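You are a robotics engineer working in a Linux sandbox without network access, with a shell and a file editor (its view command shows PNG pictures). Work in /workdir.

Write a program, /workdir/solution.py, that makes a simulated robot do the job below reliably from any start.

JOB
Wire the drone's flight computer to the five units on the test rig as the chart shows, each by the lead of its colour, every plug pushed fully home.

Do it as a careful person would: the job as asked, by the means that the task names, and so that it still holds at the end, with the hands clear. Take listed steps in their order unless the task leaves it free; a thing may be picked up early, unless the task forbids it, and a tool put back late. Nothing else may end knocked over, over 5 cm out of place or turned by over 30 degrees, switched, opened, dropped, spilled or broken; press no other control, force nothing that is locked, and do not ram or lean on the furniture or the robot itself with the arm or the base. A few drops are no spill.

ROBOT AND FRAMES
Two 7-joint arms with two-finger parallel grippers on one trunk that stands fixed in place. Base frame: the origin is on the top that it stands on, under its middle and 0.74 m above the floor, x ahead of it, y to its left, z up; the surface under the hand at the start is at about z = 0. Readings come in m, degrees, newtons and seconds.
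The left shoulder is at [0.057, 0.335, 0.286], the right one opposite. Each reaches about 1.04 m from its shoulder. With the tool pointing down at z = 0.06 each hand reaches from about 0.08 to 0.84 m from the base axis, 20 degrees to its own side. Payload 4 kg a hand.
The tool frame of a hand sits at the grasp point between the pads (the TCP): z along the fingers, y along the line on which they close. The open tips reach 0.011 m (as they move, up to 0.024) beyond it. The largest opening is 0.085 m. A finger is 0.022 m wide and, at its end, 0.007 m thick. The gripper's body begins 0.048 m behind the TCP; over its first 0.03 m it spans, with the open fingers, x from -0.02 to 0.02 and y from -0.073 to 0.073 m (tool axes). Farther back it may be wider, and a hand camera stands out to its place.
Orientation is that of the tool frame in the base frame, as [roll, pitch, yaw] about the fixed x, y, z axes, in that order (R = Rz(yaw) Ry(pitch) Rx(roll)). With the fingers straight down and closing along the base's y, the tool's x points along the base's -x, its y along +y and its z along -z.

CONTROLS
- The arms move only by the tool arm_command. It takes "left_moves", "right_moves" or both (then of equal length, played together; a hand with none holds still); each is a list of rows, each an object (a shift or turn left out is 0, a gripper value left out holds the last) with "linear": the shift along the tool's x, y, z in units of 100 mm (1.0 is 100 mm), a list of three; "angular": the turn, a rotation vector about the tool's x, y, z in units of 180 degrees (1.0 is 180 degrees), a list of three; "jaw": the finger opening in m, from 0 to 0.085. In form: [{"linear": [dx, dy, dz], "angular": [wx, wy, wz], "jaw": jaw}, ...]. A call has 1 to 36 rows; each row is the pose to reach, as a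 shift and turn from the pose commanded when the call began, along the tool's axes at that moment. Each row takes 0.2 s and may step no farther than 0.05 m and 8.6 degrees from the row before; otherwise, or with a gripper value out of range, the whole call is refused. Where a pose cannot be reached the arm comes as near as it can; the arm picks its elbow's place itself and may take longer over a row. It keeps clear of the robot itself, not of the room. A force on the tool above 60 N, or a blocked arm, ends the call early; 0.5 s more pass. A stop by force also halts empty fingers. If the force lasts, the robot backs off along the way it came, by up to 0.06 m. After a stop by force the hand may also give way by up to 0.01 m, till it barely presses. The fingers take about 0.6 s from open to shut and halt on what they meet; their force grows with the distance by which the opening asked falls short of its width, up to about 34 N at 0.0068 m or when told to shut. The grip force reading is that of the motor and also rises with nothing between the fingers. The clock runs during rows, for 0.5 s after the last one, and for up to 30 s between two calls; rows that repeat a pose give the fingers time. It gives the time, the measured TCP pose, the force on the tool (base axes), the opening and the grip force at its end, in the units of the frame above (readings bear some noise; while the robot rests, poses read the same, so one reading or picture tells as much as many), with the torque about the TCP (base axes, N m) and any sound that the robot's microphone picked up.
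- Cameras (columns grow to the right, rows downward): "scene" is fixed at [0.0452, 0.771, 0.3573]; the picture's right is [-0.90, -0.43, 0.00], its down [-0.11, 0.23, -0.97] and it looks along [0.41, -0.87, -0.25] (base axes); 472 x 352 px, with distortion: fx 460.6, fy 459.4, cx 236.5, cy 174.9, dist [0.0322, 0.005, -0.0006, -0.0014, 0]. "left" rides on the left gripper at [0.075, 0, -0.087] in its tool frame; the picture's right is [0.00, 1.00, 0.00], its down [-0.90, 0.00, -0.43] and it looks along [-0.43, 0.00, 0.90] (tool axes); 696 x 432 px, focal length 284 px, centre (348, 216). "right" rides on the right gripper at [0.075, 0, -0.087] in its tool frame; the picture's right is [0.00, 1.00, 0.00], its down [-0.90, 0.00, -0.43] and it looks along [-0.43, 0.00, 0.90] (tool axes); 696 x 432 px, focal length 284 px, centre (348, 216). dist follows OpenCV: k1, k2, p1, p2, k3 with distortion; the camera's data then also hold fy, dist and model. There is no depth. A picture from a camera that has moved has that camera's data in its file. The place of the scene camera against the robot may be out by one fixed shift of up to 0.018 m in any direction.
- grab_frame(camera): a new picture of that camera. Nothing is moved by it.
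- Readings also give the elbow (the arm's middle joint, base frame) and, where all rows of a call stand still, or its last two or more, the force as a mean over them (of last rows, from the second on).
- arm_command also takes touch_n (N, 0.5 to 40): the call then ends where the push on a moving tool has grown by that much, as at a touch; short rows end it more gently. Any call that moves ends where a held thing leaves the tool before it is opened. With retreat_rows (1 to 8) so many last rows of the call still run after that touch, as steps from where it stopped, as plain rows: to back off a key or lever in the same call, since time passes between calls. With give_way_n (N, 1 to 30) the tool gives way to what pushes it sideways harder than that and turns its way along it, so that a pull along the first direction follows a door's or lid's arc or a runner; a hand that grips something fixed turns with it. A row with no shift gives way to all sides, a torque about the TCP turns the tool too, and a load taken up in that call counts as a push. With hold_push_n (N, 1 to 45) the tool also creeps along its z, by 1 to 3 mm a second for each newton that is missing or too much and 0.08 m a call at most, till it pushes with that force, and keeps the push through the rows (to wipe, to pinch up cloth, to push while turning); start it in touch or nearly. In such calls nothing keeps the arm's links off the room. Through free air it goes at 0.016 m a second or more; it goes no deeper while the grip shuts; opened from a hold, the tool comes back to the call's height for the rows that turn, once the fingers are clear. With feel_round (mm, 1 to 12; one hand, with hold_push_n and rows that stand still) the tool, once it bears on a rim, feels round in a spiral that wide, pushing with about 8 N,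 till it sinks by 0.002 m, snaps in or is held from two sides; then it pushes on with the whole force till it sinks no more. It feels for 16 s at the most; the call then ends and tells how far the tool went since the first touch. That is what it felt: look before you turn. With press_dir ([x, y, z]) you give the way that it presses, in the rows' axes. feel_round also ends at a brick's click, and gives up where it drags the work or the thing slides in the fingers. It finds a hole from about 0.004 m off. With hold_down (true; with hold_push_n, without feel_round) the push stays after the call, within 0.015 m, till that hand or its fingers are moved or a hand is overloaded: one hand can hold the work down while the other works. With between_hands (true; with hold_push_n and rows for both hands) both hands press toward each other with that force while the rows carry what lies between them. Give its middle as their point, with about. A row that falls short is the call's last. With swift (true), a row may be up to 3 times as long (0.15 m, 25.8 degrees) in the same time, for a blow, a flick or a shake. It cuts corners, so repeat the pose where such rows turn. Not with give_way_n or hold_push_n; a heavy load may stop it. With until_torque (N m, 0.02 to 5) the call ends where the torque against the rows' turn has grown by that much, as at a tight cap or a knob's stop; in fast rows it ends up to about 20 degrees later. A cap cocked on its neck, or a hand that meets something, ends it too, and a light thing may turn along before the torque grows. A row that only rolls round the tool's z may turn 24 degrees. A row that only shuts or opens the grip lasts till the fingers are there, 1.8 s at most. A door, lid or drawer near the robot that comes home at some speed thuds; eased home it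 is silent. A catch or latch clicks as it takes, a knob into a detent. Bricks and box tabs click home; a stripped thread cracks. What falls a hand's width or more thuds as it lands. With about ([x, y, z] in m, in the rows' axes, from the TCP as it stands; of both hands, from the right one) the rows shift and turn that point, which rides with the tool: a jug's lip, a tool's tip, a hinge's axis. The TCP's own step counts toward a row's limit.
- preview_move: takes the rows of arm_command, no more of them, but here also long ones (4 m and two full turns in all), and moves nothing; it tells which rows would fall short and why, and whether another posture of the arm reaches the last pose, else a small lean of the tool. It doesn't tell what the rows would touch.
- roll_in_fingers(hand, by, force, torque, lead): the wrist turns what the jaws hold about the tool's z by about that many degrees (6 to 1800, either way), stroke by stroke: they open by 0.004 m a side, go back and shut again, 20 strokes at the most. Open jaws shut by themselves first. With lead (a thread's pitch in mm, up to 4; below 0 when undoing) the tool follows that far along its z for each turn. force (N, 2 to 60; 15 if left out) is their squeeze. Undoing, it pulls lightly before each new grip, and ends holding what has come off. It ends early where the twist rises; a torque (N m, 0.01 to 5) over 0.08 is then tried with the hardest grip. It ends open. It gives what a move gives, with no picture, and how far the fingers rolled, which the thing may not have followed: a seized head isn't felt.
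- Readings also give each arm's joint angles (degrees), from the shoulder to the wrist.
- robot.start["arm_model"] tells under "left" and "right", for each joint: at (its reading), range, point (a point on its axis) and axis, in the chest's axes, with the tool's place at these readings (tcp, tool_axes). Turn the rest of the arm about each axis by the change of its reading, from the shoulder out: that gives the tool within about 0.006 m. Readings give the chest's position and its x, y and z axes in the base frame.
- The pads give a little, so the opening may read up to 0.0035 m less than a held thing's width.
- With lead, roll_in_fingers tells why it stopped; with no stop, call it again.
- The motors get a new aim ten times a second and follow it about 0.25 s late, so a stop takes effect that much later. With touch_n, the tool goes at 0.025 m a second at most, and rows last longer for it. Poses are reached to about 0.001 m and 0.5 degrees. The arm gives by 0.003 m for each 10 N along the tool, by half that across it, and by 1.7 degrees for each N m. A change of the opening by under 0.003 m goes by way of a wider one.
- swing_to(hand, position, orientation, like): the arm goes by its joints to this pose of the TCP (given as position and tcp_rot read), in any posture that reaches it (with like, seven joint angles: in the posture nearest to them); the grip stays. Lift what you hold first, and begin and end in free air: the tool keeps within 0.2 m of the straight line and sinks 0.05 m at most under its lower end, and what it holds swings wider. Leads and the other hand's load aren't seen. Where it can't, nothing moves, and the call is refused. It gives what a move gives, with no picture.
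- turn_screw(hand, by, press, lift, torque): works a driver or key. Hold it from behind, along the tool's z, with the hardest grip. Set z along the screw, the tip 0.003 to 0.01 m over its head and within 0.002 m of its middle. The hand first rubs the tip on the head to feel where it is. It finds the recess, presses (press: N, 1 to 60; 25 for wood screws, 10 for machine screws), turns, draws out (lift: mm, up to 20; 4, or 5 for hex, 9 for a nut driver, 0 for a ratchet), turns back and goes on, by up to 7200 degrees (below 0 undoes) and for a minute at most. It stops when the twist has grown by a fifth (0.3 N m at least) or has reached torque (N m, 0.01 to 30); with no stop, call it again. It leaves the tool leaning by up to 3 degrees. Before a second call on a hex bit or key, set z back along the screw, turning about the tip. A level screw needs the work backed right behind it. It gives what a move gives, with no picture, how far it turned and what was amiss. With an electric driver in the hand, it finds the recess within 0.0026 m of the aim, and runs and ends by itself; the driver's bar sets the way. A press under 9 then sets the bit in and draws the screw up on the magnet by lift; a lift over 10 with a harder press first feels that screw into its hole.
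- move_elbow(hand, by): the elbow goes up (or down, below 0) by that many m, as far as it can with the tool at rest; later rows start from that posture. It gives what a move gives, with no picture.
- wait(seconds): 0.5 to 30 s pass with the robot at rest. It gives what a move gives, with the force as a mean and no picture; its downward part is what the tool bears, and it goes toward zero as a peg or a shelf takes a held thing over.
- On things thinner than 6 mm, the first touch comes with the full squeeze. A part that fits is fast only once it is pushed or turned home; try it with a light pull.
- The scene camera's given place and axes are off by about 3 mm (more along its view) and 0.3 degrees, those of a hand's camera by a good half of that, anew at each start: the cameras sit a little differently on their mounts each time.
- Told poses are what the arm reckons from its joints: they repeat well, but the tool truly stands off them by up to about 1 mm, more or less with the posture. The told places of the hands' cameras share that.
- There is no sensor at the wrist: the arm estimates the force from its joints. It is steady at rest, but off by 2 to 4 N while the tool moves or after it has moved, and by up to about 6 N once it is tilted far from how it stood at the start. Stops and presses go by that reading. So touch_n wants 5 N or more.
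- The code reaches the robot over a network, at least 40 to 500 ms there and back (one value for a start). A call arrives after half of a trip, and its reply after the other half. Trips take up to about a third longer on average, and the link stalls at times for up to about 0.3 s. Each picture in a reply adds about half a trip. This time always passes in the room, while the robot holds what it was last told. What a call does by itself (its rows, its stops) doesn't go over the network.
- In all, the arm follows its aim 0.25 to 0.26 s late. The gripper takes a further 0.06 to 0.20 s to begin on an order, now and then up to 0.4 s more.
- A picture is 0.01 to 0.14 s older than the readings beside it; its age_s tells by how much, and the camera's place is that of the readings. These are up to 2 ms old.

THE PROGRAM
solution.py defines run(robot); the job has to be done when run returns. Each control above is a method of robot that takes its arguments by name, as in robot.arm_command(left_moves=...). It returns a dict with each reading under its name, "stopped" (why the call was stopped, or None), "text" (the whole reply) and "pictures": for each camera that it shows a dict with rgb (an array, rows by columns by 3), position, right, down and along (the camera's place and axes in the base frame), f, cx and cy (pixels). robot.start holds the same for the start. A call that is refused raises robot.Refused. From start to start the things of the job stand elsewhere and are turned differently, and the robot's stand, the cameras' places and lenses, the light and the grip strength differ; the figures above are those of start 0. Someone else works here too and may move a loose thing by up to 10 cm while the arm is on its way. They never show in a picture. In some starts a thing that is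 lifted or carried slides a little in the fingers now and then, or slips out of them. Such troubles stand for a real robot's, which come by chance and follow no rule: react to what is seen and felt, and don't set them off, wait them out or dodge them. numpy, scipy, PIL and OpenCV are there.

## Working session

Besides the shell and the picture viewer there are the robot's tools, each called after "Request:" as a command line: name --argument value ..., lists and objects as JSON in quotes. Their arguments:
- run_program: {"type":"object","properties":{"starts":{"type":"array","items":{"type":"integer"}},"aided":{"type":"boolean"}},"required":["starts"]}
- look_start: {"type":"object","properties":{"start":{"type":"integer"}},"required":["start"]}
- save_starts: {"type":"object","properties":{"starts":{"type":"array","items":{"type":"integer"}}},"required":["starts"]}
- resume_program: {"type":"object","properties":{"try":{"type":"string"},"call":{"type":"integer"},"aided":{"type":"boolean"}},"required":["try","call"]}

Start 0 reads:
clock: 0.0
left_position: [0.4171, 0.1939, 0.3781]
left_tcp_rot: [-179.9, 0.0, 180.0]
left_contact_force: [0.0, 0.0, 0.0]
left_torque: [0.0, 0.0, 0.0]
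left_gripper_width: 0.0853
left_finger_force: 0.0
left_joint angles: [-28.9, 22.9, -74.5, 81.7, 22.0, 91.7, 136.5]
left_elbow: [0.1941, 0.415, 0.676]
right_position: [0.4077, -0.2123, 0.3797]
right_tcp_rot: [-180.0, 0.0, 179.9]
right_contact_force: [0.0, 0.0, 0.0]
right_torque: [0.0, 0.0, 0.0]
right_gripper_width: 0.0853
right_finger_force: 0.1
right_joint angles: [-34.5, 20.1, -75.1, 83.8, 19.4, 90.7, 140.5]
right_elbow: [0.169, -0.417, 0.6829]
chest position: [-0.0001, 0.0001, 0.2859]
chest axes: [[1.0, 0.0, 0.0], [0.0, 1.0, 0.0], [0.0, 0.0, 1.0]]
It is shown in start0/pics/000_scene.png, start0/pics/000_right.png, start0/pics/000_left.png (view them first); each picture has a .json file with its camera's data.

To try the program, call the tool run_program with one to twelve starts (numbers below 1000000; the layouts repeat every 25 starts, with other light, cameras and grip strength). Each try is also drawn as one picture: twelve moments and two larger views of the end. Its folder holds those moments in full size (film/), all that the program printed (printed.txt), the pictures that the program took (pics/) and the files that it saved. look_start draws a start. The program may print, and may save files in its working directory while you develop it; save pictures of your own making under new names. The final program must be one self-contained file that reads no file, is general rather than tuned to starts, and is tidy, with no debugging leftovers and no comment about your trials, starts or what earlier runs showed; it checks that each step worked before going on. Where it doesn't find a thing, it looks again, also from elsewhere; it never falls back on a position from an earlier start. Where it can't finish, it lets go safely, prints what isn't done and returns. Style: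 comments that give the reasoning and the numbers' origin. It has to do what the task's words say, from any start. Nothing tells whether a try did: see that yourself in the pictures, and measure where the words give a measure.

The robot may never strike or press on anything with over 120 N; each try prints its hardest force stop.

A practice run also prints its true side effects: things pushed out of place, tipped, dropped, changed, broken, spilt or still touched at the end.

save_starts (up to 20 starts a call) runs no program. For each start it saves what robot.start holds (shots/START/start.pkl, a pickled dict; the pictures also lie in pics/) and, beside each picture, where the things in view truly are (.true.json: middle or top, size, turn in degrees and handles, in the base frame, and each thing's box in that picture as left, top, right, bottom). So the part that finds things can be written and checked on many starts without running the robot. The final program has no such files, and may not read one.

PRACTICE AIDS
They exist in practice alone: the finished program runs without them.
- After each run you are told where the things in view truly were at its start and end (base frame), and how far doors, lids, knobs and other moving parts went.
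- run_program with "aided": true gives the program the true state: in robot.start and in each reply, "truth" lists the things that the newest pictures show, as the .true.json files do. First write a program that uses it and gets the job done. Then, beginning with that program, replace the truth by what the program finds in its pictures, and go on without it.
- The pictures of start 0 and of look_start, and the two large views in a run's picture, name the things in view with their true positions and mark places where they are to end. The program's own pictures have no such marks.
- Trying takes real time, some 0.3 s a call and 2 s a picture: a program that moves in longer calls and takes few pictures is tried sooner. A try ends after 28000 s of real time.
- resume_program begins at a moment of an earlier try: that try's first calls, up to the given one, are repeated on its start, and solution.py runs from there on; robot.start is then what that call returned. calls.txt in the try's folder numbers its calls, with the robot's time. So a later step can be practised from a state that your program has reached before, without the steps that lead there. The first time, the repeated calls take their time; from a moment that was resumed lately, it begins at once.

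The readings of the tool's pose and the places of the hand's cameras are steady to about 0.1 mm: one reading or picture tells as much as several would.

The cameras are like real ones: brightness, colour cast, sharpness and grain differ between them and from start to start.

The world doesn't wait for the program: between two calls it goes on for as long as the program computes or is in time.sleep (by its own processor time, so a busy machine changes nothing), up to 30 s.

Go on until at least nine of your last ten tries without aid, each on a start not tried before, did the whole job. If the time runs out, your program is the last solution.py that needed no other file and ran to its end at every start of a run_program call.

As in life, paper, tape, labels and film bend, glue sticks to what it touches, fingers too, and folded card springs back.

```bash
cd /workdir; ls -laR . | head -50; cat start0/pics/*.json; nproc; free -g; python3 -c "import cv2, scipy, numpy; print(cv2.__version__, scipy.__version__, numpy.__version__)"; pip list 2>/dev/null
```

```text
.:
total 16
drwxr-xr-x  4 agent agent 4096 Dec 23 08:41 .
drwxr-xr-x 22 root  root  4096 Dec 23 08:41 ..
drwxr-xr-x  2 agent agent 4096 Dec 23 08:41 pics
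drwxr-xr-x  3 agent agent 4096 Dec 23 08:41 start0

./pics:
total 8
drwxr-xr-x 2 agent agent 4096 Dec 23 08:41 .
drwxr-xr-x 4 agent agent 4096 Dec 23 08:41 ..

./start0:
total 12
drwxr-xr-x 3 agent agent 4096 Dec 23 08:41 .
drwxr-xr-x 4 agent agent 4096 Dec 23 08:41 ..
drwxr-xr-x 2 agent agent 4096 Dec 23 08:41 pics

./start0/pics:
total 1040
drwxr-xr-x 2 agent agent   4096 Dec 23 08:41 .
drwxr-xr-x 3 agent agent   4096 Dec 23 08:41 ..
-rw-r--r-- 1 agent agent    193 Jan  1  1970 000_left.json
-rw-r--r-- 1 agent agent 381491 Jan  1  1970 000_left.png
-rw-r--r-- 1 agent agent    195 Jan  1  1970 000_right.json
-rw-r--r-- 1 agent agent 387494 Jan  1  1970 000_right.png
-rw-r--r-- 1 agent agent    275 Jan  1  1970 000_scene.json
-rw-r--r-- 1 agent agent 270246 Jan  1  1970 000_scene.png
{"position": [0.3417, 0.194, 0.4659], "right": [0.0007, 1.0, -0.0015], "down": [0.9024, -0.0, 0.4309], "along": [0.4309, -0.0017, -0.9024], "f": 284.5, "cx": 348.0, "cy": 216.0, "age_s": 0.028}{"position": [0.3315, -0.2123, 0.4665], "right": [0.0012, 1.0, 0.001], "down": [0.9021, -0.0015, 0.4316], "along": [0.4316, 0.0004, -0.9021], "f": 284.5, "cx": 348.0, "cy": 216.0, "age_s": 0.041}{"position": [0.0452, 0.771, 0.3573], "right": [-0.904, -0.4274, 0.0], "down": [-0.1088, 0.2301, -0.9671], "along": [0.4134, -0.8743, -0.2545], "f": 460.6, "cx": 236.5, "cy": 174.9, "fy": 459.4, "dist": [0.0322, 0.005, -0.0006, -0.0014, 0], "model": "radial", "age_s": 0.072}2
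               total        used        free      shared  buff/cache   available
Mem:               3           0           3           0           0           3
Swap:              0           0           0
4.12.0 1.16.1 2.3.5
```

View /workdir/start0/pics/000_scene.png

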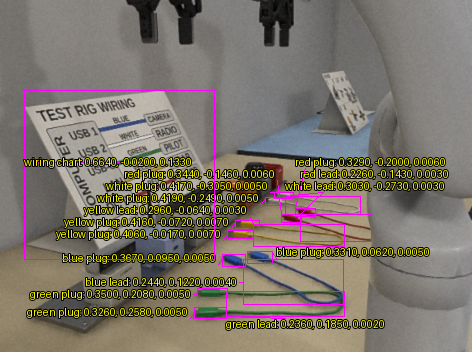

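View /workdir/start0/pics/000_left.png

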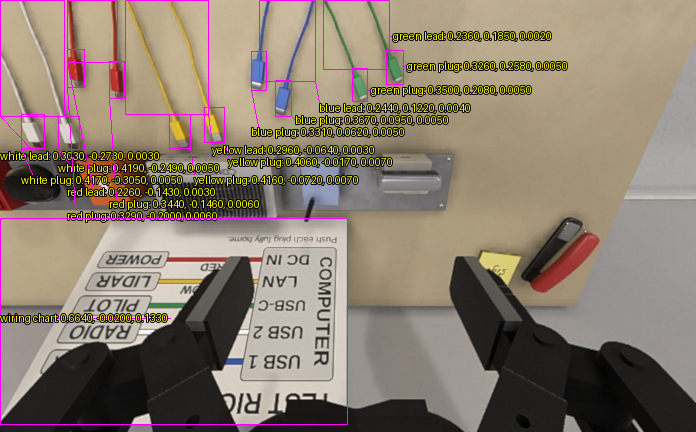

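View /workdir/start0/pics/000_right.png

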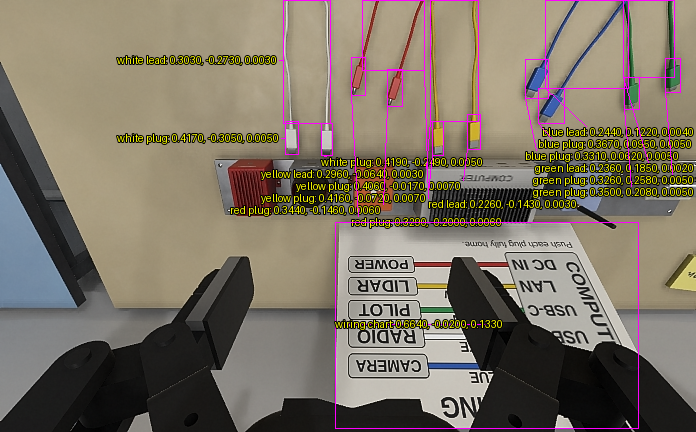

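Request:
save_starts --starts '[0,1,2,3,4,5,6,7,8,9,10,11,12,13,14,15,16,17,18,19]'

```text
shots/0: start.pkl, pics/000_scene.true.json, pics/000_right.true.json, pics/000_left.true.json
shots/1: start.pkl, pics/000_scene.true.json, pics/000_right.true.json, pics/000_left.true.json
shots/2: start.pkl, pics/000_scene.true.json, pics/000_right.true.json, pics/000_left.true.json
shots/3: start.pkl, pics/000_scene.true.json, pics/000_right.true.json, pics/000_left.true.json
shots/4: start.pkl, pics/000_scene.true.json, pics/000_right.true.json, pics/000_left.true.json
shots/5: start.pkl, pics/000_scene.true.json, pics/000_right.true.json, pics/000_left.true.json
shots/6: start.pkl, pics/000_scene.true.json, pics/000_right.true.json, pics/000_left.true.json
shots/7: start.pkl, pics/000_scene.true.json, pics/000_right.true.json, pics/000_left.true.json
shots/8: start.pkl, pics/000_scene.true.json, pics/000_right.true.json, pics/000_left.true.json
shots/9: start.pkl, pics/000_scene.true.json, pics/000_right.true.json, pics/000_left.true.json
shots/10: start.pkl, pics/000_scene.true.json, pics/000_right.true.json, pics/000_left.true.json
shots/11: start.pkl, pics/000_scene.true.json, pics/000_right.true.json, pics/000_left.true.json
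shots/12: start.pkl, pics/000_scene.true.json, pics/000_right.true.json, pics/000_left.true.json
shots/13: start.pkl, pics/000_scene.true.json, pics/000_right.true.json, pics/000_left.true.json
shots/14: start.pkl, pics/000_scene.true.json, pics/000_right.true.json, pics/000_left.true.json
shots/15: start.pkl, pics/000_scene.true.json, pics/000_right.true.json, pics/000_left.true.json
shots/16: start.pkl, pics/000_scene.true.json, pics/000_right.true.json, pics/000_left.true.json
shots/17: start.pkl, pics/000_scene.true.json, pics/000_right.true.json, pics/000_left.true.json
shots/18: start.pkl, pics/000_scene.true.json, pics/000_right.true.json, pics/000_left.true.json
shots/19: start.pkl, pics/000_scene.true.json, pics/000_right.true.json, pics/000_left.true.json
```

Request:
look_start --start 1

```text
clock: 0.0
left_position: [0.54, 0.0602, 0.3202]
left_tcp_rot: [-180.0, 0.1, -179.9]
left_contact_force: [0.0, 0.0, 0.0]
left_torque: [0.0, 0.0, 0.0]
left_gripper_width: 0.0853
left_finger_force: 0.0
left_joint angles: [19.8, 35.7, -20.3, 56.1, 11.7, 89.9, 143.4]
left_elbow: [0.2909, 0.2531, 0.6289]
right_position: [0.4007, -0.2254, 0.3764]
right_tcp_rot: [180.0, 0.1, 180.0]
right_contact_force: [0.0, 0.0, 0.0]
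right_torque: [0.0, 0.0, 0.0]
right_gripper_width: 0.0853
right_finger_force: 0.1
right_joint angles: [-39.2, 18.4, -76.3, 86.1, 17.9, 89.4, 143.4]
right_elbow: [0.152, -0.418, 0.6869]
chest position: [-0.0, 0.0002, 0.2859]
chest axes: [[1.0, 0.0, 0.0], [0.0, 1.0, 0.0], [0.0, 0.0, 1.0]]
pictures: runs/002_start1/pics/000_scene.png, runs/002_start1/pics/000_right.png, runs/002_start1/pics/000_left.png
```

Request:
save_starts --starts '[20,21,22,23,24]'

```text
shots/20: start.pkl, pics/000_scene.true.json, pics/000_right.true.json, pics/000_left.true.json
shots/21: start.pkl, pics/000_scene.true.json, pics/000_right.true.json, pics/000_left.true.json
shots/22: start.pkl, pics/000_scene.true.json, pics/000_right.true.json, pics/000_left.true.json
shots/23: start.pkl, pics/000_scene.true.json, pics/000_right.true.json, pics/000_left.true.json
shots/24: start.pkl, pics/000_scene.true.json, pics/000_right.true.json, pics/000_left.true.json
```

```bash
cd /workdir; ls shots/0 shots/0/pics; cat shots/0/pics/000_right.true.json; echo; python3 -c "
import pickle
s=pickle.load(open('shots/0/start.pkl','rb'))
for k,v in s.items():
    if k=='pictures':
        for c,p in v.items(): print(c,{a:(b if a!='rgb' else b.shape) for a,b in p.items()})
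    else: print(k,repr(v))
"
```

```text
shots/0:
pics
start.pkl

shots/0/pics:
000_left.json
000_left.png
000_left.true.json
000_right.json
000_right.png
000_right.true.json
000_scene.json
000_scene.png
000_scene.true.json
{"time_s": 0.0, "things": [{"name": "blue lead", "centre": [0.244, 0.122, 0.004], "corners": [[0.19, 0.173, 0.007], [0.169, 0.137, 0.006], [0.309, 0.068, 0.005], [0.346, 0.102, 0.005]], "top_z": 0.007, "box": [545, 0, 628, 88]}, {"name": "blue plug", "centre": [0.367, 0.095, 0.005], "size": [0.017, 0.01, 0.05], "yaw": -110.0, "tilt": 90, "foot_top_z": [0.0, 0.01], "box": [538, 88, 564, 123]}, {"name": "blue plug", "centre": [0.331, 0.062, 0.005], "size": [0.017, 0.01, 0.05], "yaw": -104.0, "tilt": 90, "foot_top_z": [0.0, 0.01], "box": [525, 59, 548, 98]}, {"name": "white lead", "centre": [0.303, -0.273, 0.003], "corners": [[0.396, -0.248, 0.005], [0.234, -0.248, 0.002], [0.228, -0.289, 0.002], [0.394, -0.304, 0.005]], "top_z": 0.005, "box": [283, 0, 330, 123]}, {"name": "white plug", "centre": [0.419, -0.249, 0.005], "size": [0.017, 0.01, 0.05], "yaw": -92.0, "tilt": 90, "foot_top_z": [0.0, 0.01], "box": [321, 123, 332, 155]}, {"name": "white plug", "centre": [0.417, -0.305, 0.005], "size": [0.017, 0.01, 0.05], "yaw": -92.0, "tilt": 90, "foot_top_z": [0.0, 0.01], "box": [285, 121, 298, 154]}, {"name": "green lead", "centre": [0.236, 0.185, 0.002], "corners": [[0.308, 0.249, 0.005], [0.166, 0.174, 0.002], [0.178, 0.134, 0.002], [0.33, 0.201, 0.005]], "top_z": 0.005, "box": [623, 0, 674, 77]}, {"name": "green plug", "centre": [0.326, 0.258, 0.005], "size": [0.014, 0.009, 0.046], "yaw": -63.0, "tilt": 90, "foot_top_z": [0.0, 0.009], "box": [665, 58, 680, 92]}, {"name": "green plug", "centre": [0.35, 0.208, 0.005], "size": [0.014, 0.009, 0.046], "yaw": -68.0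, "tilt": 90, "foot_top_z": [0.0, 0.009], "box": [624, 77, 639, 109]}, {"name": "yellow lead", "centre": [0.296, -0.064, 0.003], "corners": [[0.383, -0.021, 0.007], [0.22, -0.056, 0.002], [0.227, -0.097, 0.002], [0.392, -0.076, 0.007]], "top_z": 0.007, "box": [430, 0, 478, 121]}, {"name": "yellow plug", "centre": [0.406, -0.017, 0.007], "size": [0.015, 0.013, 0.052], "yaw": -80.0, "tilt": 90, "foot_top_z": [0.0, 0.013], "box": [467, 114, 480, 149]}, {"name": "yellow plug", "centre": [0.416, -0.072, 0.007], "size": [0.015, 0.013, 0.052], "yaw": -80.0, "tilt": 90, "foot_top_z": [0.0, 0.013], "box": [432, 121, 443, 155]}, {"name": "red lead", "centre": [0.226, -0.143, 0.003], "corners": [[0.166, -0.106, 0.002], [0.152, -0.145, 0.002], [0.306, -0.194, 0.006], [0.321, -0.14, 0.006]], "top_z": 0.006, "box": [362, 0, 424, 70]}, {"name": "red plug", "centre": [0.344, -0.146, 0.006], "size": [0.012, 0.012, 0.05], "yaw": -105.0, "tilt": 90, "foot_top_z": [0.0, 0.012], "box": [387, 69, 402, 106]}, {"name": "red plug", "centre": [0.329, -0.2, 0.006], "size": [0.012, 0.012, 0.05], "yaw": -105.0, "tilt": 90, "foot_top_z": [0.0, 0.012], "box": [351, 57, 365, 95]}, {"name": "wiring chart", "centre": [0.664, -0.02, 0.133], "size": [0.42, 0.193, 0.265], "yaw": -90.0, "tilt": 0, "foot_top_z": [0.0, 0.265], "box": [335, 222, 638, 428]}]}
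stopped None
text 'clock: 0.0\nleft_position: [0.4171, 0.1939, 0.3781]\nleft_tcp_rot: [-179.9, 0.0, 180.0]\nleft_contact_force: [0.0, 0.0, 0.0]\nleft_torque: [0.0, 0.0, 0.0]\nleft_gripper_width: 0.0853\nleft_finger_force: 0.0\nleft_joint angles: [-28.9, 22.9, -74.5, 81.7, 22.0, 91.7, 136.5]\nleft_elbow: [0.1941, 0.415, 0.676]\nright_position: [0.4077, -0.2123, 0.3797]\nright_tcp_rot: [-180.0, 0.0, 179.9]\nright_contact_force: [0.0, 0.0, 0.0]\nright_torque: [0.0, 0.0, 0.0]\nright_gripper_width: 0.0853\nright_finger_force: 0.1\nright_joint angles: [-34.5, 20.1, -75.1, 83.8, 19.4, 90.7, 140.5]\nright_elbow: [0.169, -0.417, 0.6829]\nchest position: [-0.0001, 0.0001, 0.2859]\nchest axes: [[1.0, 0.0, 0.0], [0.0, 1.0, 0.0], [0.0, 0.0, 1.0]]'
clock 0.0
left_position [0.4171, 0.1939, 0.3781]
left_tcp_rot [-179.9, 0.0, 180.0]
left_contact_force [0.0, 0.0, 0.0]
left_torque [0.0, 0.0, 0.0]
left_gripper_width 0.0853
left_finger_force 0.0
left_joint angles [-28.9, 22.9, -74.5, 81.7, 22.0, 91.7, 136.5]
left_elbow [0.1941, 0.415, 0.676]
right_position [0.4077, -0.2123, 0.3797]
right_tcp_rot [-180.0, 0.0, 179.9]
right_contact_force [0.0, 0.0, 0.0]
right_torque [0.0, 0.0, 0.0]
right_gripper_width 0.0853
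right_finger_force 0.1
right_joint angles [-34.5, 20.1, -75.1, 83.8, 19.4, 90.7, 140.5]
right_elbow [0.169, -0.417, 0.6829]
chest position [-0.0001, 0.0001, 0.2859]
chest axes [[1.0, 0.0, 0.0], [0.0, 1.0, 0.0], [0.0, 0.0, 1.0]]
scene {'position': array([0.0452, 0.771 , 0.3573]), 'right': array([-0.904 , -0.4274,  0.    ]), 'down': array([-0.1088,  0.2301, -0.9671]), 'along': array([ 0.4134, -0.8743, -0.2545]), 'f': 460.6, 'cx': 236.5, 'cy': 174.9, 'fy': 459.4, 'dist': array([ 0.0322,  0.005 , -0.0006, -0.0014,  0.    ]), 'model': 'radial', 'age_s': 0.072, 'rgb': (352, 472, 3)}
right {'position': array([ 0.3315, -0.2123,  0.4665]), 'right': array([0.0012, 1.    , 0.001 ]), 'down': array([ 0.9021, -0.0015,  0.4316]), 'along': array([ 4.316e-01,  4.000e-04, -9.021e-01]), 'f': 284.5, 'cx': 348.0, 'cy': 216.0, 'age_s': 0.041, 'rgb': (432, 696, 3)}
left {'position': array([0.3417, 0.194 , 0.4659]), 'right': array([ 7.0e-04,  1.0e+00, -1.5e-03]), 'down': array([ 0.9024, -0.    ,  0.4309]), 'along': array([ 0.4309, -0.0017, -0.9024]), 'f': 284.5, 'cx': 348.0, 'cy': 216.0, 'age_s': 0.028, 'rgb': (432, 696, 3)}
arm_model {'left': {'at': [-28.94, 22.94, -74.49, 81.66, 21.99, 91.67, 136.46], 'range': [[-175.0, 175.0], [-126.0, 126.0], [-175.0, 175.0], [2.0, 145.0], [-175.0, 175.0], [-117.0, 117.0], [-175.0, 175.0]], 'point': [[0.06, 0.33, -0.1283], [0.0574, 0.3347, 0.0], [0.1261, 0.38, 0.1938], [0.1937, 0.4154, 0.3899], [0.3405, 0.2676, 0.3987], [0.4171, 0.1944, 0.4019], [0.417, 0.194, 0.2344]], 'axis': [[0.0, 0.0, -1.0], [-0.4839, 0.8751, 0.0], [0.3411, 0.1886, 0.9209], [0.6472, 0.6634, -0.3756], [0.724, -0.6891, 0.0305], [0.6895, 0.7243, -0.0014], [0.0, -0.0019, -1.0]], 'slides': [False, False, False, False, False, False, False], 'tcp': [0.417, 0.1937, 0.0924], 'tool_axes': [[-1.0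, 0.0008, 0.0], [0.0008, 1.0, -0.0019], [0.0, -0.0019, -1.0]]}, 'right': {'at': [-34.49, 20.11, -75.11, 83.84, 19.41, 90.7, 140.5], 'range': [[-175.0, 175.0], [-126.0, 126.0], [-175.0, 175.0], [2.0, 145.0], [-175.0, 175.0], [-117.0, 117.0], [-175.0, 175.0]], 'point': [[0.06, -0.33, -0.1283], [0.057, -0.3344, 0.0], [0.113, -0.3807, 0.1976], [0.1688, -0.417, 0.3973], [0.3259, -0.28, 0.4021], [0.4076, -0.2126, 0.4034], [0.4076, -0.2123, 0.236]], 'axis': [[0.0, 0.0, 1.0], [0.5663, 0.8242, 0.0], [-0.2834, 0.1947, -0.939], [-0.6024, 0.7257, 0.3323], [-0.7723, -0.6352, -0.0129], [-0.6352, 0.7723, 0.0], [-0.0005, -0.0005, 1.0]], 'slides': [False, False, False, False, False, False, False], 'tcp': [0.4076, -0.2123, 0.0939], 'tool_axes': [[-1.0, 0.001, -0.0005], [0.001, 1.0, 0.0005], [0.0005, 0.0005, -1.0]]}}
```

```bash
cd /workdir; mkdir -p tmp; cat > tmp/mont.py <<'E'
import sys, cv2, numpy as np
def mont(files, cols, out, scale=1.0, crop=None):
    ims=[]
    for f in files:
        im=cv2.imread(f) if isinstance(f,str) else f
        if crop: im=im[crop[1]:crop[3],crop[0]:crop[2]]
        im=cv2.resize(im,None,fx=scale,fy=scale,interpolation=cv2.INTER_CUBIC if scale>1 else cv2.INTER_AREA)
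        ims.append(im)
    h=max(i.shape[0] for i in ims); w=max(i.shape[1] for i in ims)
    rows=(len(ims)+cols-1)//cols
    M=np.zeros((rows*h,cols*w,3),np.uint8)
    for k,i in enumerate(ims):
        r,c=divmod(k,cols); M[r*h:r*h+i.shape[0],c*w:c*w+i.shape[1]]=i
    cv2.imwrite(out,M)
E
cd tmp; python3 -c "
from mont import *
mont([f'../shots/{i}/pics/000_scene.png' for i in range(12)],4,'m1.png')
mont([f'../shots/{i}/pics/000_right.png' for i in range(9)],3,'m2.png')
"
cd ..; python3 - <<'E'
import pickle,json,numpy as np
for i in range(25):
    s=pickle.load(open(f'shots/{i}/start.pkl','rb'))
    th={}
    for c in ['scene','left','right']:
        for t in json.load(open(f'shots/{i}/pics/000_{c}.true.json'))['things']:
            th[(t['name'],tuple(t['centre']))]=t
    print(i,s['left_position'],s['right_position'],s['pictures']['scene']['position'], s['pictures']['left']['f'])
    print('   ',[(k[0][:3],k[1][:2],v.get('yaw')) for k,v in th.items() if 'lead' not in k[0]])
E
```

```text
0 [0.4171, 0.1939, 0.3781] [0.4077, -0.2123, 0.3797] [0.0452 0.771  0.3573] 284.5
    [('blu', (0.367, 0.095), -110.0), ('blu', (0.331, 0.062), -104.0), ('whi', (0.419, -0.249), -92.0), ('whi', (0.417, -0.305), -92.0), ('gre', (0.326, 0.258), -63.0), ('gre', (0.35, 0.208), -68.0), ('yel', (0.406, -0.017), -80.0), ('yel', (0.416, -0.072), -80.0), ('red', (0.344, -0.146), -105.0), ('red', (0.329, -0.2), -105.0), ('wir', (0.664, -0.02), -90.0)]
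1 [0.54, 0.0602, 0.3202] [0.4007, -0.2254, 0.3764] [-0.0485  0.7266  0.3703] 284.5
    [('blu', (0.314, 0.122), -92.0), ('blu', (0.312, 0.066), -92.0), ('whi', (0.291, -0.312), -64.0), ('whi', (0.316, -0.362), -64.0), ('gre', (0.413, 0.296), -99.0), ('gre', (0.405, 0.24), -99.0), ('yel', (0.418, -0.064), -123.0), ('yel', (0.388, -0.111), -123.0), ('red', (0.338, -0.196), -78.0), ('red', (0.349, -0.251), -78.0), ('wir', (0.656, -0.092), -89.0)]
2 [0.4638, 0.2829, 0.3453] [0.4298, -0.1641, 0.3083] [0.1814 0.8612 0.3142] 284.5
    [('blu', (0.382, 0.265), -60.0), ('blu', (0.411, 0.217), -60.0), ('whi', (0.41, -0.195), -122.0), ('whi', (0.38, -0.242), -122.0), ('gre', (0.268, 0.309), -75.0), ('gre', (0.283, 0.255), -75.0), ('yel', (0.367, 0.056), -84.0), ('yel', (0.374, 0.001), -84.0), ('red', (0.26, 0.022), -90.0), ('red', (0.259, -0.033), -91.0), ('wir', (0.659, 0.038), -91.0)]
3 [0.4175, 0.1928, 0.3281] [0.404, -0.219, 0.3685] [0.1    0.7955 0.3407] 284.5
    [('blu', (0.371, 0.111), -93.0), ('blu', (0.368, 0.055), -93.0), ('whi', (0.343, -0.28), -90.0), ('whi', (0.343, -0.336), -90.0), ('gre', (0.366, 0.324), -85.0), ('gre', (0.371, 0.268), -85.0), ('yel', (0.344, 0.008), -57.0), ('yel', (0.375, -0.04), -55.0), ('red', (0.412, -0.177), -127.0), ('red', (0.379, -0.222), -127.0), ('wir', (0.653, -0.024), -90.0)]
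4 [0.3674, 0.0802, 0.3599] [0.4529, -0.3009, 0.3297] [0.1718 0.7932 0.4003] 284.5
    [('blu', (0.404, 0.15), -86.0), ('blu', (0.408, 0.094), -86.0), ('whi', (0.412, -0.211), -91.0), ('whi', (0.41, -0.267), -91.0), ('gre', (0.333, 0.286), -95.0), ('gre', (0.327, 0.23), -95.0), ('yel', (0.367, -0.02), -98.0), ('yel', (0.359, -0.075), -98.0), ('red', (0.342, -0.176), -87.0), ('red', (0.346, -0.232), -87.0), ('wir', (0.655, -0.081), -91.0)]
5 [0.4596, 0.2895, 0.2855] [0.3591, -0.1125, 0.3642] [0.1528 0.9159 0.3573] 284.5
    [('blu', (0.296, 0.21), -71.0), ('blu', (0.314, 0.157), -71.0), ('whi', (0.348, -0.196), -117.0), ('whi', (0.322, -0.246), -117.0), ('gre', (0.414, 0.411), -84.0), ('gre', (0.42, 0.355), -84.0), ('yel', (0.405, 0.144), -71.0), ('yel', (0.423, 0.091), -71.0), ('red', (0.303, -0.026), -125.0), ('red', (0.271, -0.072), -125.0), ('wir', (0.664, 0.03), -90.0)]
6 [0.4398, 0.3195, 0.3137] [0.3703, -0.0713, 0.3281] [-0.046   0.8276  0.3952] 284.5
    [('blu', (0.291, 0.219), -65.0), ('blu', (0.315, 0.169), -65.0), ('whi', (0.337, -0.19), -107.0), ('whi', (0.321, -0.244), -107.0), ('gre', (0.403, 0.384), -82.0), ('gre', (0.41, 0.328), -82.0), ('yel', (0.409, 0.169), -93.0), ('yel', (0.405, 0.113), -93.0), ('red', (0.409, -0.071), -90.0), ('red', (0.409, -0.127), -90.0), ('wir', (0.662, 0.039), -91.0)]
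7 [0.4309, 0.1609, 0.3495] [0.4349, -0.1508, 0.3461] [-0.0663  0.7972  0.4165] 284.5
    [('blu', (0.381, 0.12), -103.0), ('blu', (0.369, 0.065), -103.0), ('whi', (0.356, -0.245), -81.0), ('whi', (0.364, -0.301), -81.0), ('gre', (0.393, 0.364), -53.0), ('gre', (0.427, 0.32), -53.0), ('yel', (0.357, -0.043), -63.0), ('yel', (0.39, -0.089), -57.0), ('red', (0.294, -0.132), -76.0), ('red', (0.31, -0.169), -65.0), ('wir', (0.655, -0.057), -90.0)]
8 [0.3633, 0.0997, 0.3654] [0.4316, -0.1589, 0.3374] [ 0.1962 -0.8184  0.4173] 284.5
    [('blu', (0.378, 0.126), -65.0), ('blu', (0.402, 0.075), -65.0), ('whi', (0.26, -0.228), -99.0), ('whi', (0.251, -0.284), -99.0), ('gre', (0.34, 0.265), -109.0), ('gre', (0.322, 0.212), -109.0), ('yel', (0.343, -0.022), -54.0), ('yel', (0.376, -0.067), -54.0), ('red', (0.329, -0.153), -67.0), ('red', (0.351, -0.205), -67.0), ('wir', (0.657, 0.04), -88.0)]
9 [0.4418, 0.1275, 0.2929] [0.4324, -0.1567, 0.3262] [0.002  0.78   0.4578] 284.5
    [('blu', (0.332, 0.134), -65.0), ('blu', (0.356, 0.083), -65.0), ('whi', (0.362, -0.225), -111.0), ('whi', (0.341, -0.277), -111.0), ('gre', (0.312, 0.304), -77.0), ('gre', (0.325, 0.249), -77.0), ('yel', (0.282, -0.024), -69.0), ('yel', (0.303, -0.076), -69.0), ('red', (0.377, -0.087), -119.0), ('red', (0.35, -0.136), -119.0), ('wir', (0.614, -0.02), -90.0)]
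10 [0.4428, 0.1231, 0.2805] [0.4835, -0.2481, 0.2814] [0.1182 0.7874 0.3364] 284.5
    [('blu', (0.298, 0.119), -79.0), ('blu', (0.29, 0.067), -80.0), ('whi', (0.277, -0.259), -107.0), ('whi', (0.26, -0.313), -107.0), ('gre', (0.363, 0.26), -103.0), ('gre', (0.35, 0.206), -103.0), ('yel', (0.347, -0.009), -105.0), ('yel', (0.333, -0.064), -108.0), ('red', (0.424, -0.141), -100.0), ('red', (0.414, -0.196), -100.0), ('wir', (0.658, -0.036), -88.0)]
11 [0.4124, 0.2035, 0.3245] [0.3568, -0.1198, 0.3732] [-0.0544  0.7587  0.5247] 284.5
    [('blu', (0.288, 0.262), -56.0), ('blu', (0.336, 0.185), -71.0), ('whi', (0.407, -0.239), -86.0), ('whi', (0.41, -0.295), -86.0), ('gre', (0.385, 0.393), -82.0), ('gre', (0.393, 0.338), -82.0), ('yel', (0.395, 0.08), -129.0), ('yel', (0.361, 0.036), -129.0), ('red', (0.389, -0.087), -120.0), ('red', (0.361, -0.135), -120.0), ('wir', (0.652, 0.042), -89.0)]
12 [0.4501, 0.0941, 0.2973] [0.356, -0.2909, 0.3573] [-0.0276 -0.8219  0.3886] 284.5
    [('blu', (0.309, 0.136), -102.0), ('blu', (0.297, 0.082), -102.0), ('whi', (0.332, -0.325), -96.0), ('whi', (0.326, -0.381), -96.0), ('gre', (0.366, 0.272), -127.0), ('gre', (0.332, 0.228), -127.0), ('yel', (0.302, 0.018), -84.0), ('yel', (0.307, -0.038), -84.0), ('red', (0.363, -0.161), -109.0), ('red', (0.344, -0.214), -109.0), ('wir', (0.607, -0.055), -90.0)]
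13 [0.4176, 0.192, 0.3184] [0.4307, -0.1611, 0.3622] [-0.3178 -1.3519  0.8325] 284.5
    [('blu', (0.24, -0.008), -86.0), ('whi', (0.233, -0.233), -104.0), ('whi', (0.22, -0.287), -104.0), ('yel', (0.331, 0.04), -109.0), ('yel', (0.312, -0.013), -106.0), ('red', (0.288, -0.147), -69.0), ('red', (0.308, -0.199), -69.0), ('wir', (0.614, -0.02), -90.0)]
14 [0.443, 0.1232, 0.2882] [0.4738, -0.267, 0.3425] [0.0591 0.6988 0.4531] 284.5
    [('blu', (0.321, 0.125), -81.0), ('blu', (0.33, 0.07), -81.0), ('whi', (0.34, -0.352), -122.0), ('whi', (0.31, -0.4), -122.0), ('gre', (0.309, 0.236), -105.0), ('gre', (0.294, 0.182), -105.0), ('yel', (0.388, -0.011), -77.0), ('yel', (0.401, -0.065), -77.0), ('red', (0.424, -0.194), -91.0), ('red', (0.424, -0.25), -91.0), ('wir', (0.662, -0.02), -91.0)]
15 [0.4388, 0.1376, 0.271] [0.4302, -0.1641, 0.2765] [ 0.0159 -0.7656  0.4669] 284.5
    [('blu', (0.362, 0.175), -89.0), ('blu', (0.362, 0.119), -89.0), ('whi', (0.322, -0.284), -91.0), ('whi', (0.32, -0.34), -91.0), ('gre', (0.318, 0.334), -121.0), ('gre', (0.289, 0.286), -121.0), ('yel', (0.322, 0.078), -59.0), ('yel', (0.347, 0.027), -60.0), ('red', (0.279, -0.1), -91.0), ('red', (0.275, -0.141), -94.0), ('wir', (0.609, -0.03), -90.0)]
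16 [0.5428, 0.0255, 0.3054] [0.4243, -0.5135, 0.3004] [ 0.0916 -0.9092  0.5352] 284.5
    [('blu', (0.283, 0.02), -125.0), ('blu', (0.251, -0.026), -125.0), ('whi', (0.354, -0.289), -111.0), ('whi', (0.334, -0.341), -111.0), ('gre', (0.289, 0.244), -79.0), ('gre', (0.3, 0.189), -79.0), ('yel', (0.309, -0.144), -84.0), ('yel', (0.316, -0.2), -84.0), ('red', (0.24, -0.103), -93.0), ('red', (0.237, -0.159), -93.0), ('wir', (0.602, -0.101), -89.0)]
17 [0.4583, 0.039, 0.3635] [0.4458, -0.3106, 0.3087] [-0.0059  0.7733  0.4395] 284.5
    [('blu', (0.308, 0.076), -113.0), ('blu', (0.286, 0.024), -113.0), ('whi', (0.319, -0.281), -69.0), ('whi', (0.339, -0.333), -69.0), ('gre', (0.345, 0.296), -59.0), ('gre', (0.374, 0.248), -59.0), ('yel', (0.352, -0.022), -93.0), ('yel', (0.349, -0.078), -93.0), ('red', (0.356, -0.15), -75.0), ('red', (0.371, -0.204), -75.0), ('wir', (0.6, -0.087), -90.0)]
18 [0.4141, 0.1997, 0.2861] [0.423, -0.1788, 0.2803] [ 0.0797 -0.7915  0.4065] 284.5
    [('blu', (0.34, 0.158), -109.0), ('blu', (0.322, 0.105), -109.0), ('whi', (0.341, -0.219), -78.0), ('whi', (0.352, -0.274), -78.0), ('gre', (0.336, 0.297), -93.0), ('gre', (0.332, 0.241), -93.0), ('yel', (0.421, -0.005), -103.0), ('yel', (0.409, -0.059), -103.0), ('red', (0.29, -0.018), -107.0), ('red', (0.272, -0.071), -108.0), ('wir', (0.667, -0.046), -90.0)]
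19 [0.4427, 0.1236, 0.2826] [0.4332, -0.1541, 0.344] [0.1328 0.7813 0.4734] 284.5
    [('blu', (0.386, 0.123), -84.0), ('blu', (0.393, 0.067), -84.0), ('whi', (0.269, -0.217), -95.0), ('whi', (0.264, -0.273), -95.0), ('gre', (0.418, 0.295), -79.0), ('gre', (0.429, 0.241), -79.0), ('yel', (0.356, -0.046), -98.0), ('yel', (0.348, -0.102), -98.0), ('red', (0.417, -0.103), -93.0), ('red', (0.414, -0.159), -93.0), ('wir', (0.651, -0.092), -91.0)]
20 [0.5399, 0.0611, 0.2895] [0.3562, -0.2911, 0.3389] [ 0.1538 -0.8717  0.3662] 284.5
    [('blu', (0.34, 0.154), -58.0), ('blu', (0.37, 0.106), -58.0), ('whi', (0.358, -0.213), -101.0), ('whi', (0.348, -0.268), -101.0), ('gre', (0.364, 0.31), -115.0), ('gre', (0.34, 0.259), -115.0), ('yel', (0.346, -0.081), -103.0), ('yel', (0.334, -0.136), -103.0), ('red', (0.247, -0.121), -89.0), ('red', (0.248, -0.176), -92.0), ('wir', (0.61, -0.101), -89.0)]
21 [0.3361, 0.1687, 0.3663] [0.4431, -0.1235, 0.3047] [-0.0013  0.8206  0.3846] 284.5
    [('blu', (0.338, 0.239), -85.0), ('blu', (0.344, 0.183), -85.0), ('whi', (0.403, -0.191), -117.0), ('whi', (0.367, -0.239), -114.0), ('gre', (0.344, 0.349), -82.0), ('gre', (0.352, 0.293), -82.0), ('yel', (0.349, 0.104), -109.0), ('yel', (0.331, 0.051), -109.0), ('red', (0.374, -0.083), -80.0), ('red', (0.384, -0.138), -80.0), ('wir', (0.651, 0.012), -90.0)]
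22 [0.4146, 0.2009, 0.3297] [0.4523, -0.0797, 0.3067] [ 0.1483 -0.7469  0.4412] 284.5
    [('blu', (0.418, 0.27), -115.0), ('blu', (0.394, 0.219), -115.0), ('whi', (0.408, -0.145), -120.0), ('whi', (0.379, -0.193), -120.0), ('gre', (0.351, 0.376), -110.0), ('gre', (0.332, 0.323), -110.0), ('yel', (0.39, 0.134), -102.0), ('yel', (0.379, 0.079), -102.0), ('red', (0.289, -0.011), -96.0), ('red', (0.283, -0.067), -96.0), ('wir', (0.655, 0.031), -88.0)]
23 [0.4279, 0.1681, 0.3172] [0.4276, -0.1686, 0.3477] [0.092  0.7541 0.4697] 284.5
    [('blu', (0.327, 0.104), -100.0), ('blu', (0.322, 0.062), -99.0), ('whi', (0.406, -0.282), -121.0), ('whi', (0.377, -0.33), -121.0), ('gre', (0.271, 0.284), -59.0), ('gre', (0.299, 0.236), -59.0), ('yel', (0.402, 0.027), -84.0), ('yel', (0.411, -0.025), -85.0), ('red', (0.386, -0.076), -113.0), ('red', (0.367, -0.129), -113.0), ('wir', (0.653, -0.003), -91.0)]
24 [0.4595, 0.0105, 0.3799] [0.4293, -0.3341, 0.3134] [ 0.0305 -0.8501  0.4596] 284.5
    [('blu', (0.427, 0.052), -107.0), ('blu', (0.411, -0.002), -107.0), ('whi', (0.375, -0.337), -86.0), ('whi', (0.379, -0.393), -86.0), ('gre', (0.369, 0.228), -124.0), ('gre', (0.338, 0.181), -124.0), ('yel', (0.385, -0.115), -91.0), ('yel', (0.377, -0.168), -89.0), ('red', (0.39, -0.23), -111.0), ('red', (0.374, -0.283), -112.0), ('wir', (0.649, -0.118), -90.0)]
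```

View /workdir/tmp/m1.png

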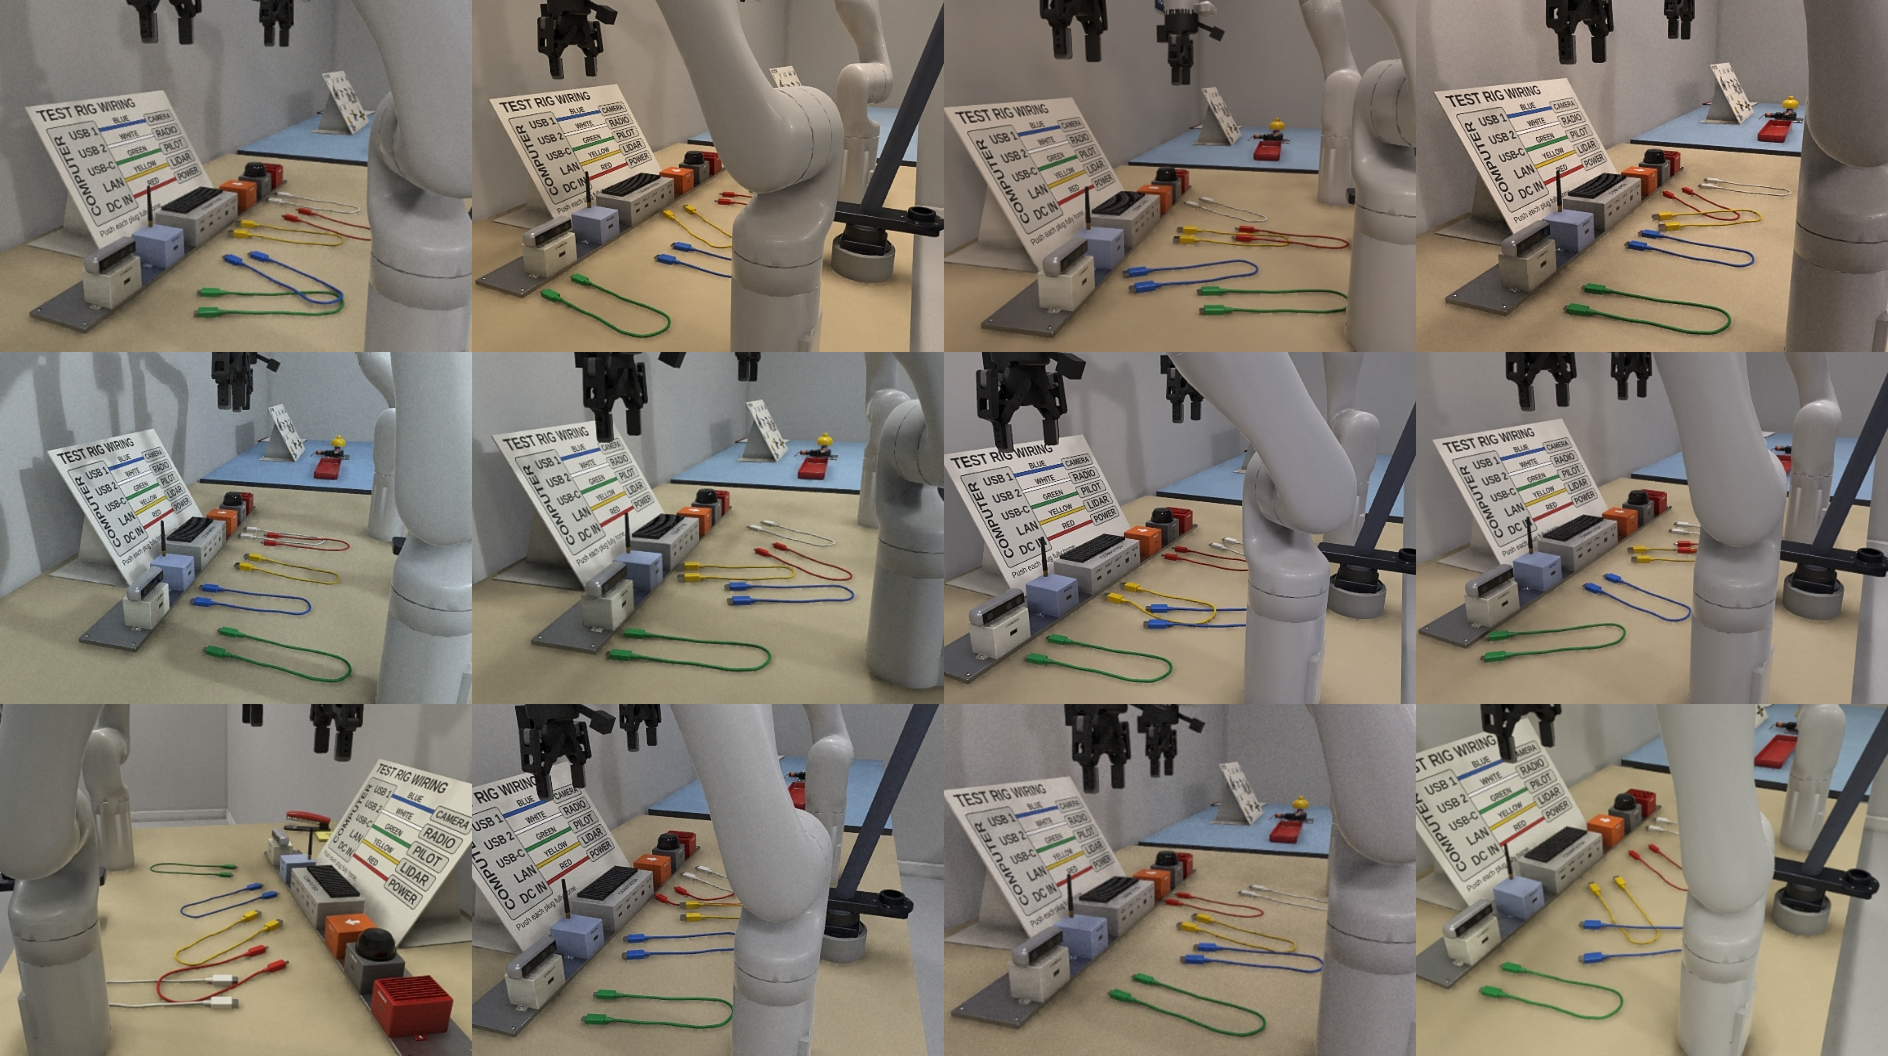

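View /workdir/tmp/m2.png

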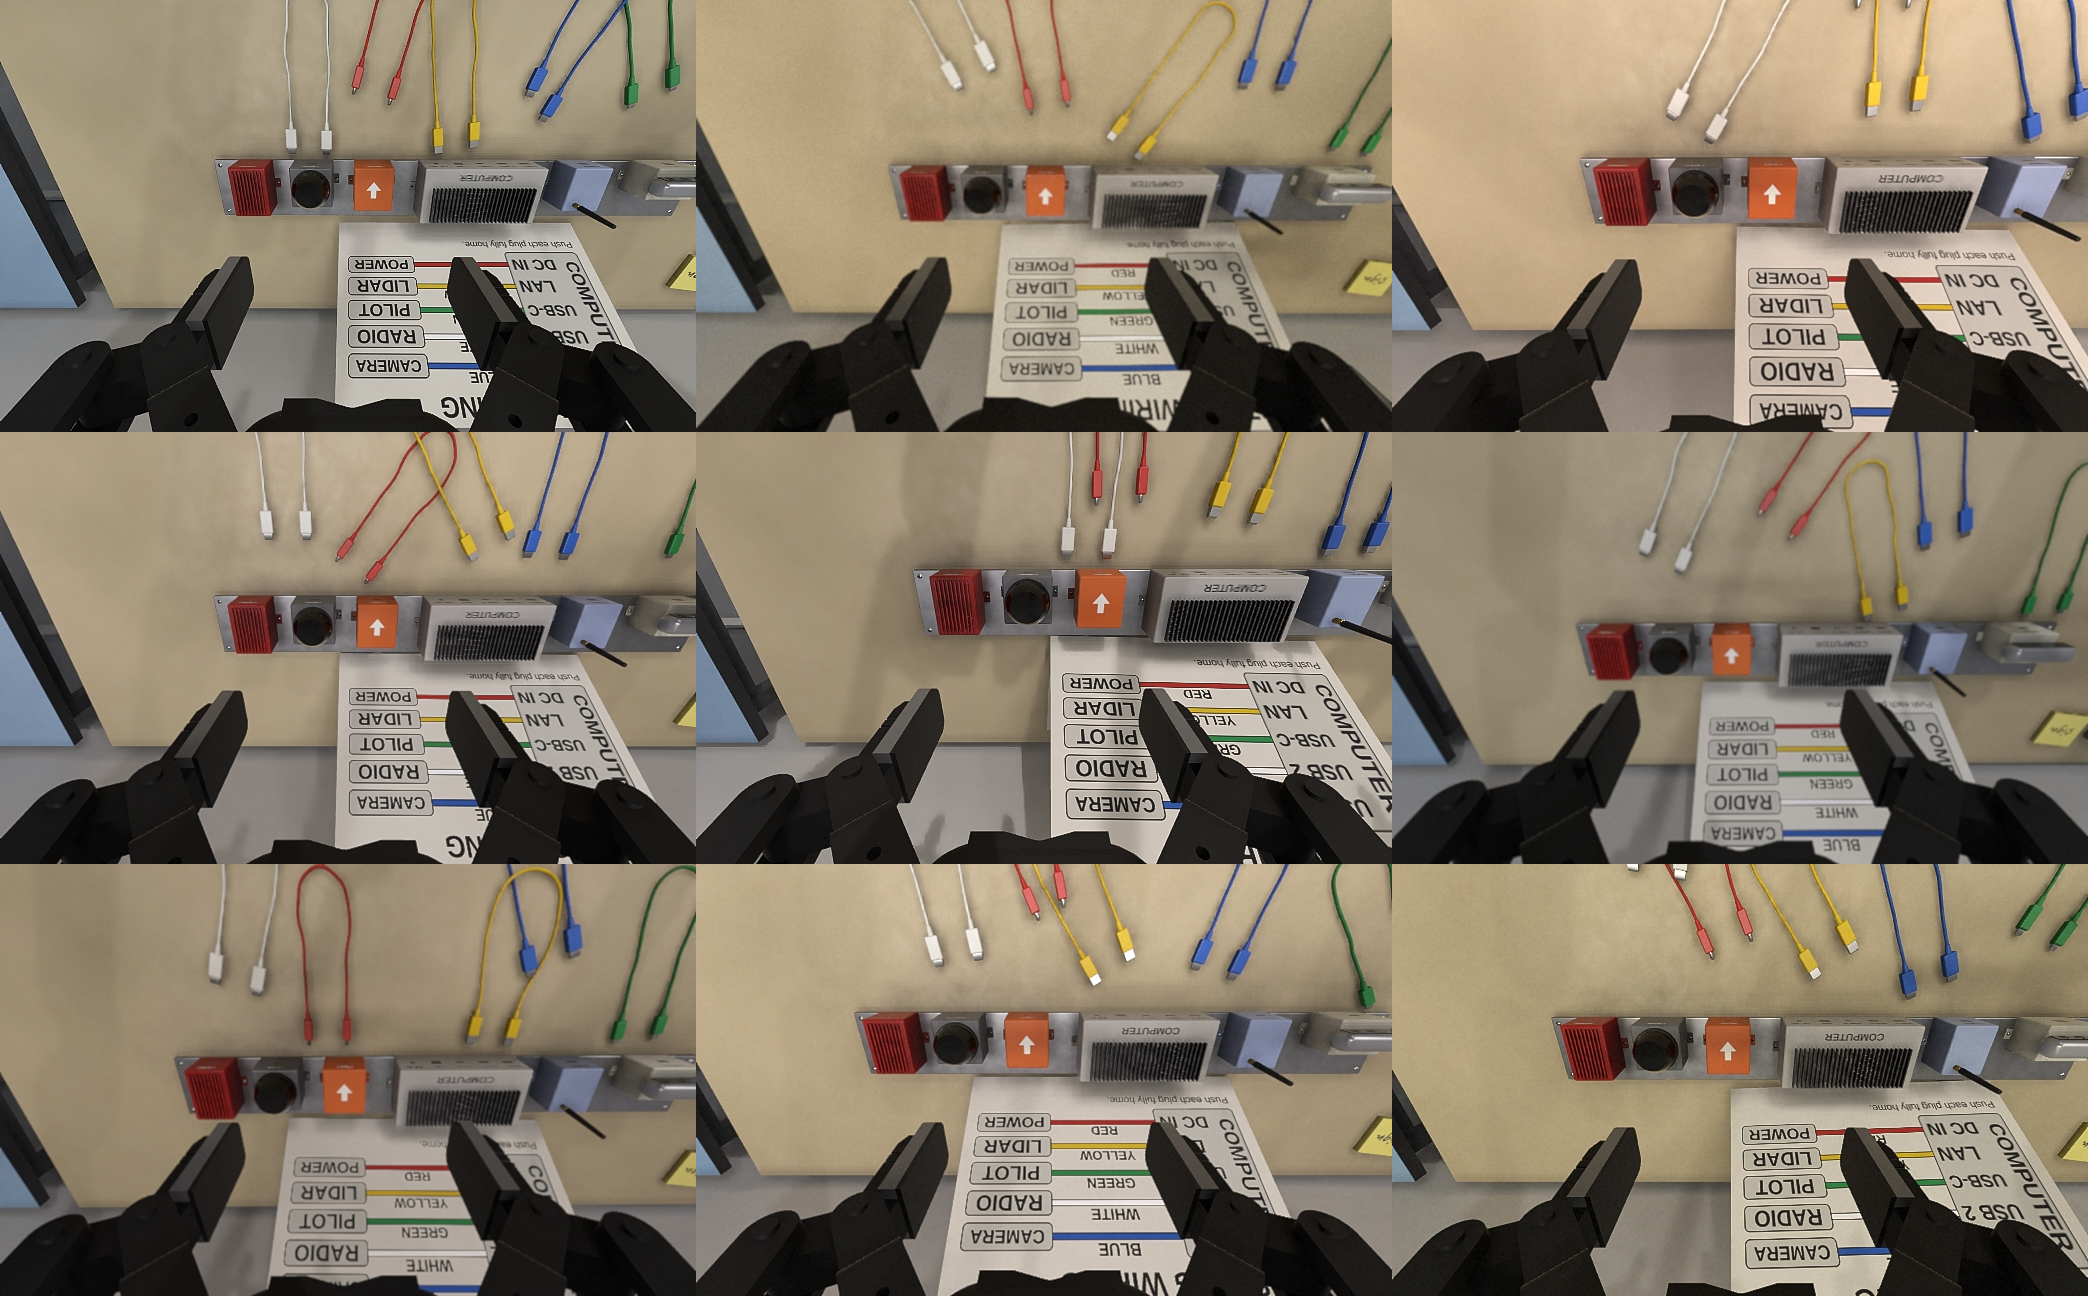

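```bash
cd /workdir/tmp; python3 -c "
from mont import *
mont([f'../shots/{i}/pics/000_scene.png' for i in range(12,25)],4,'m1.png')
mont([f'../shots/{i}/pics/000_right.png' for i in range(9,25)],4,'m2.png',crop=(0,0,696,432),scale=0.75)
"
```

```text
(no output)
```

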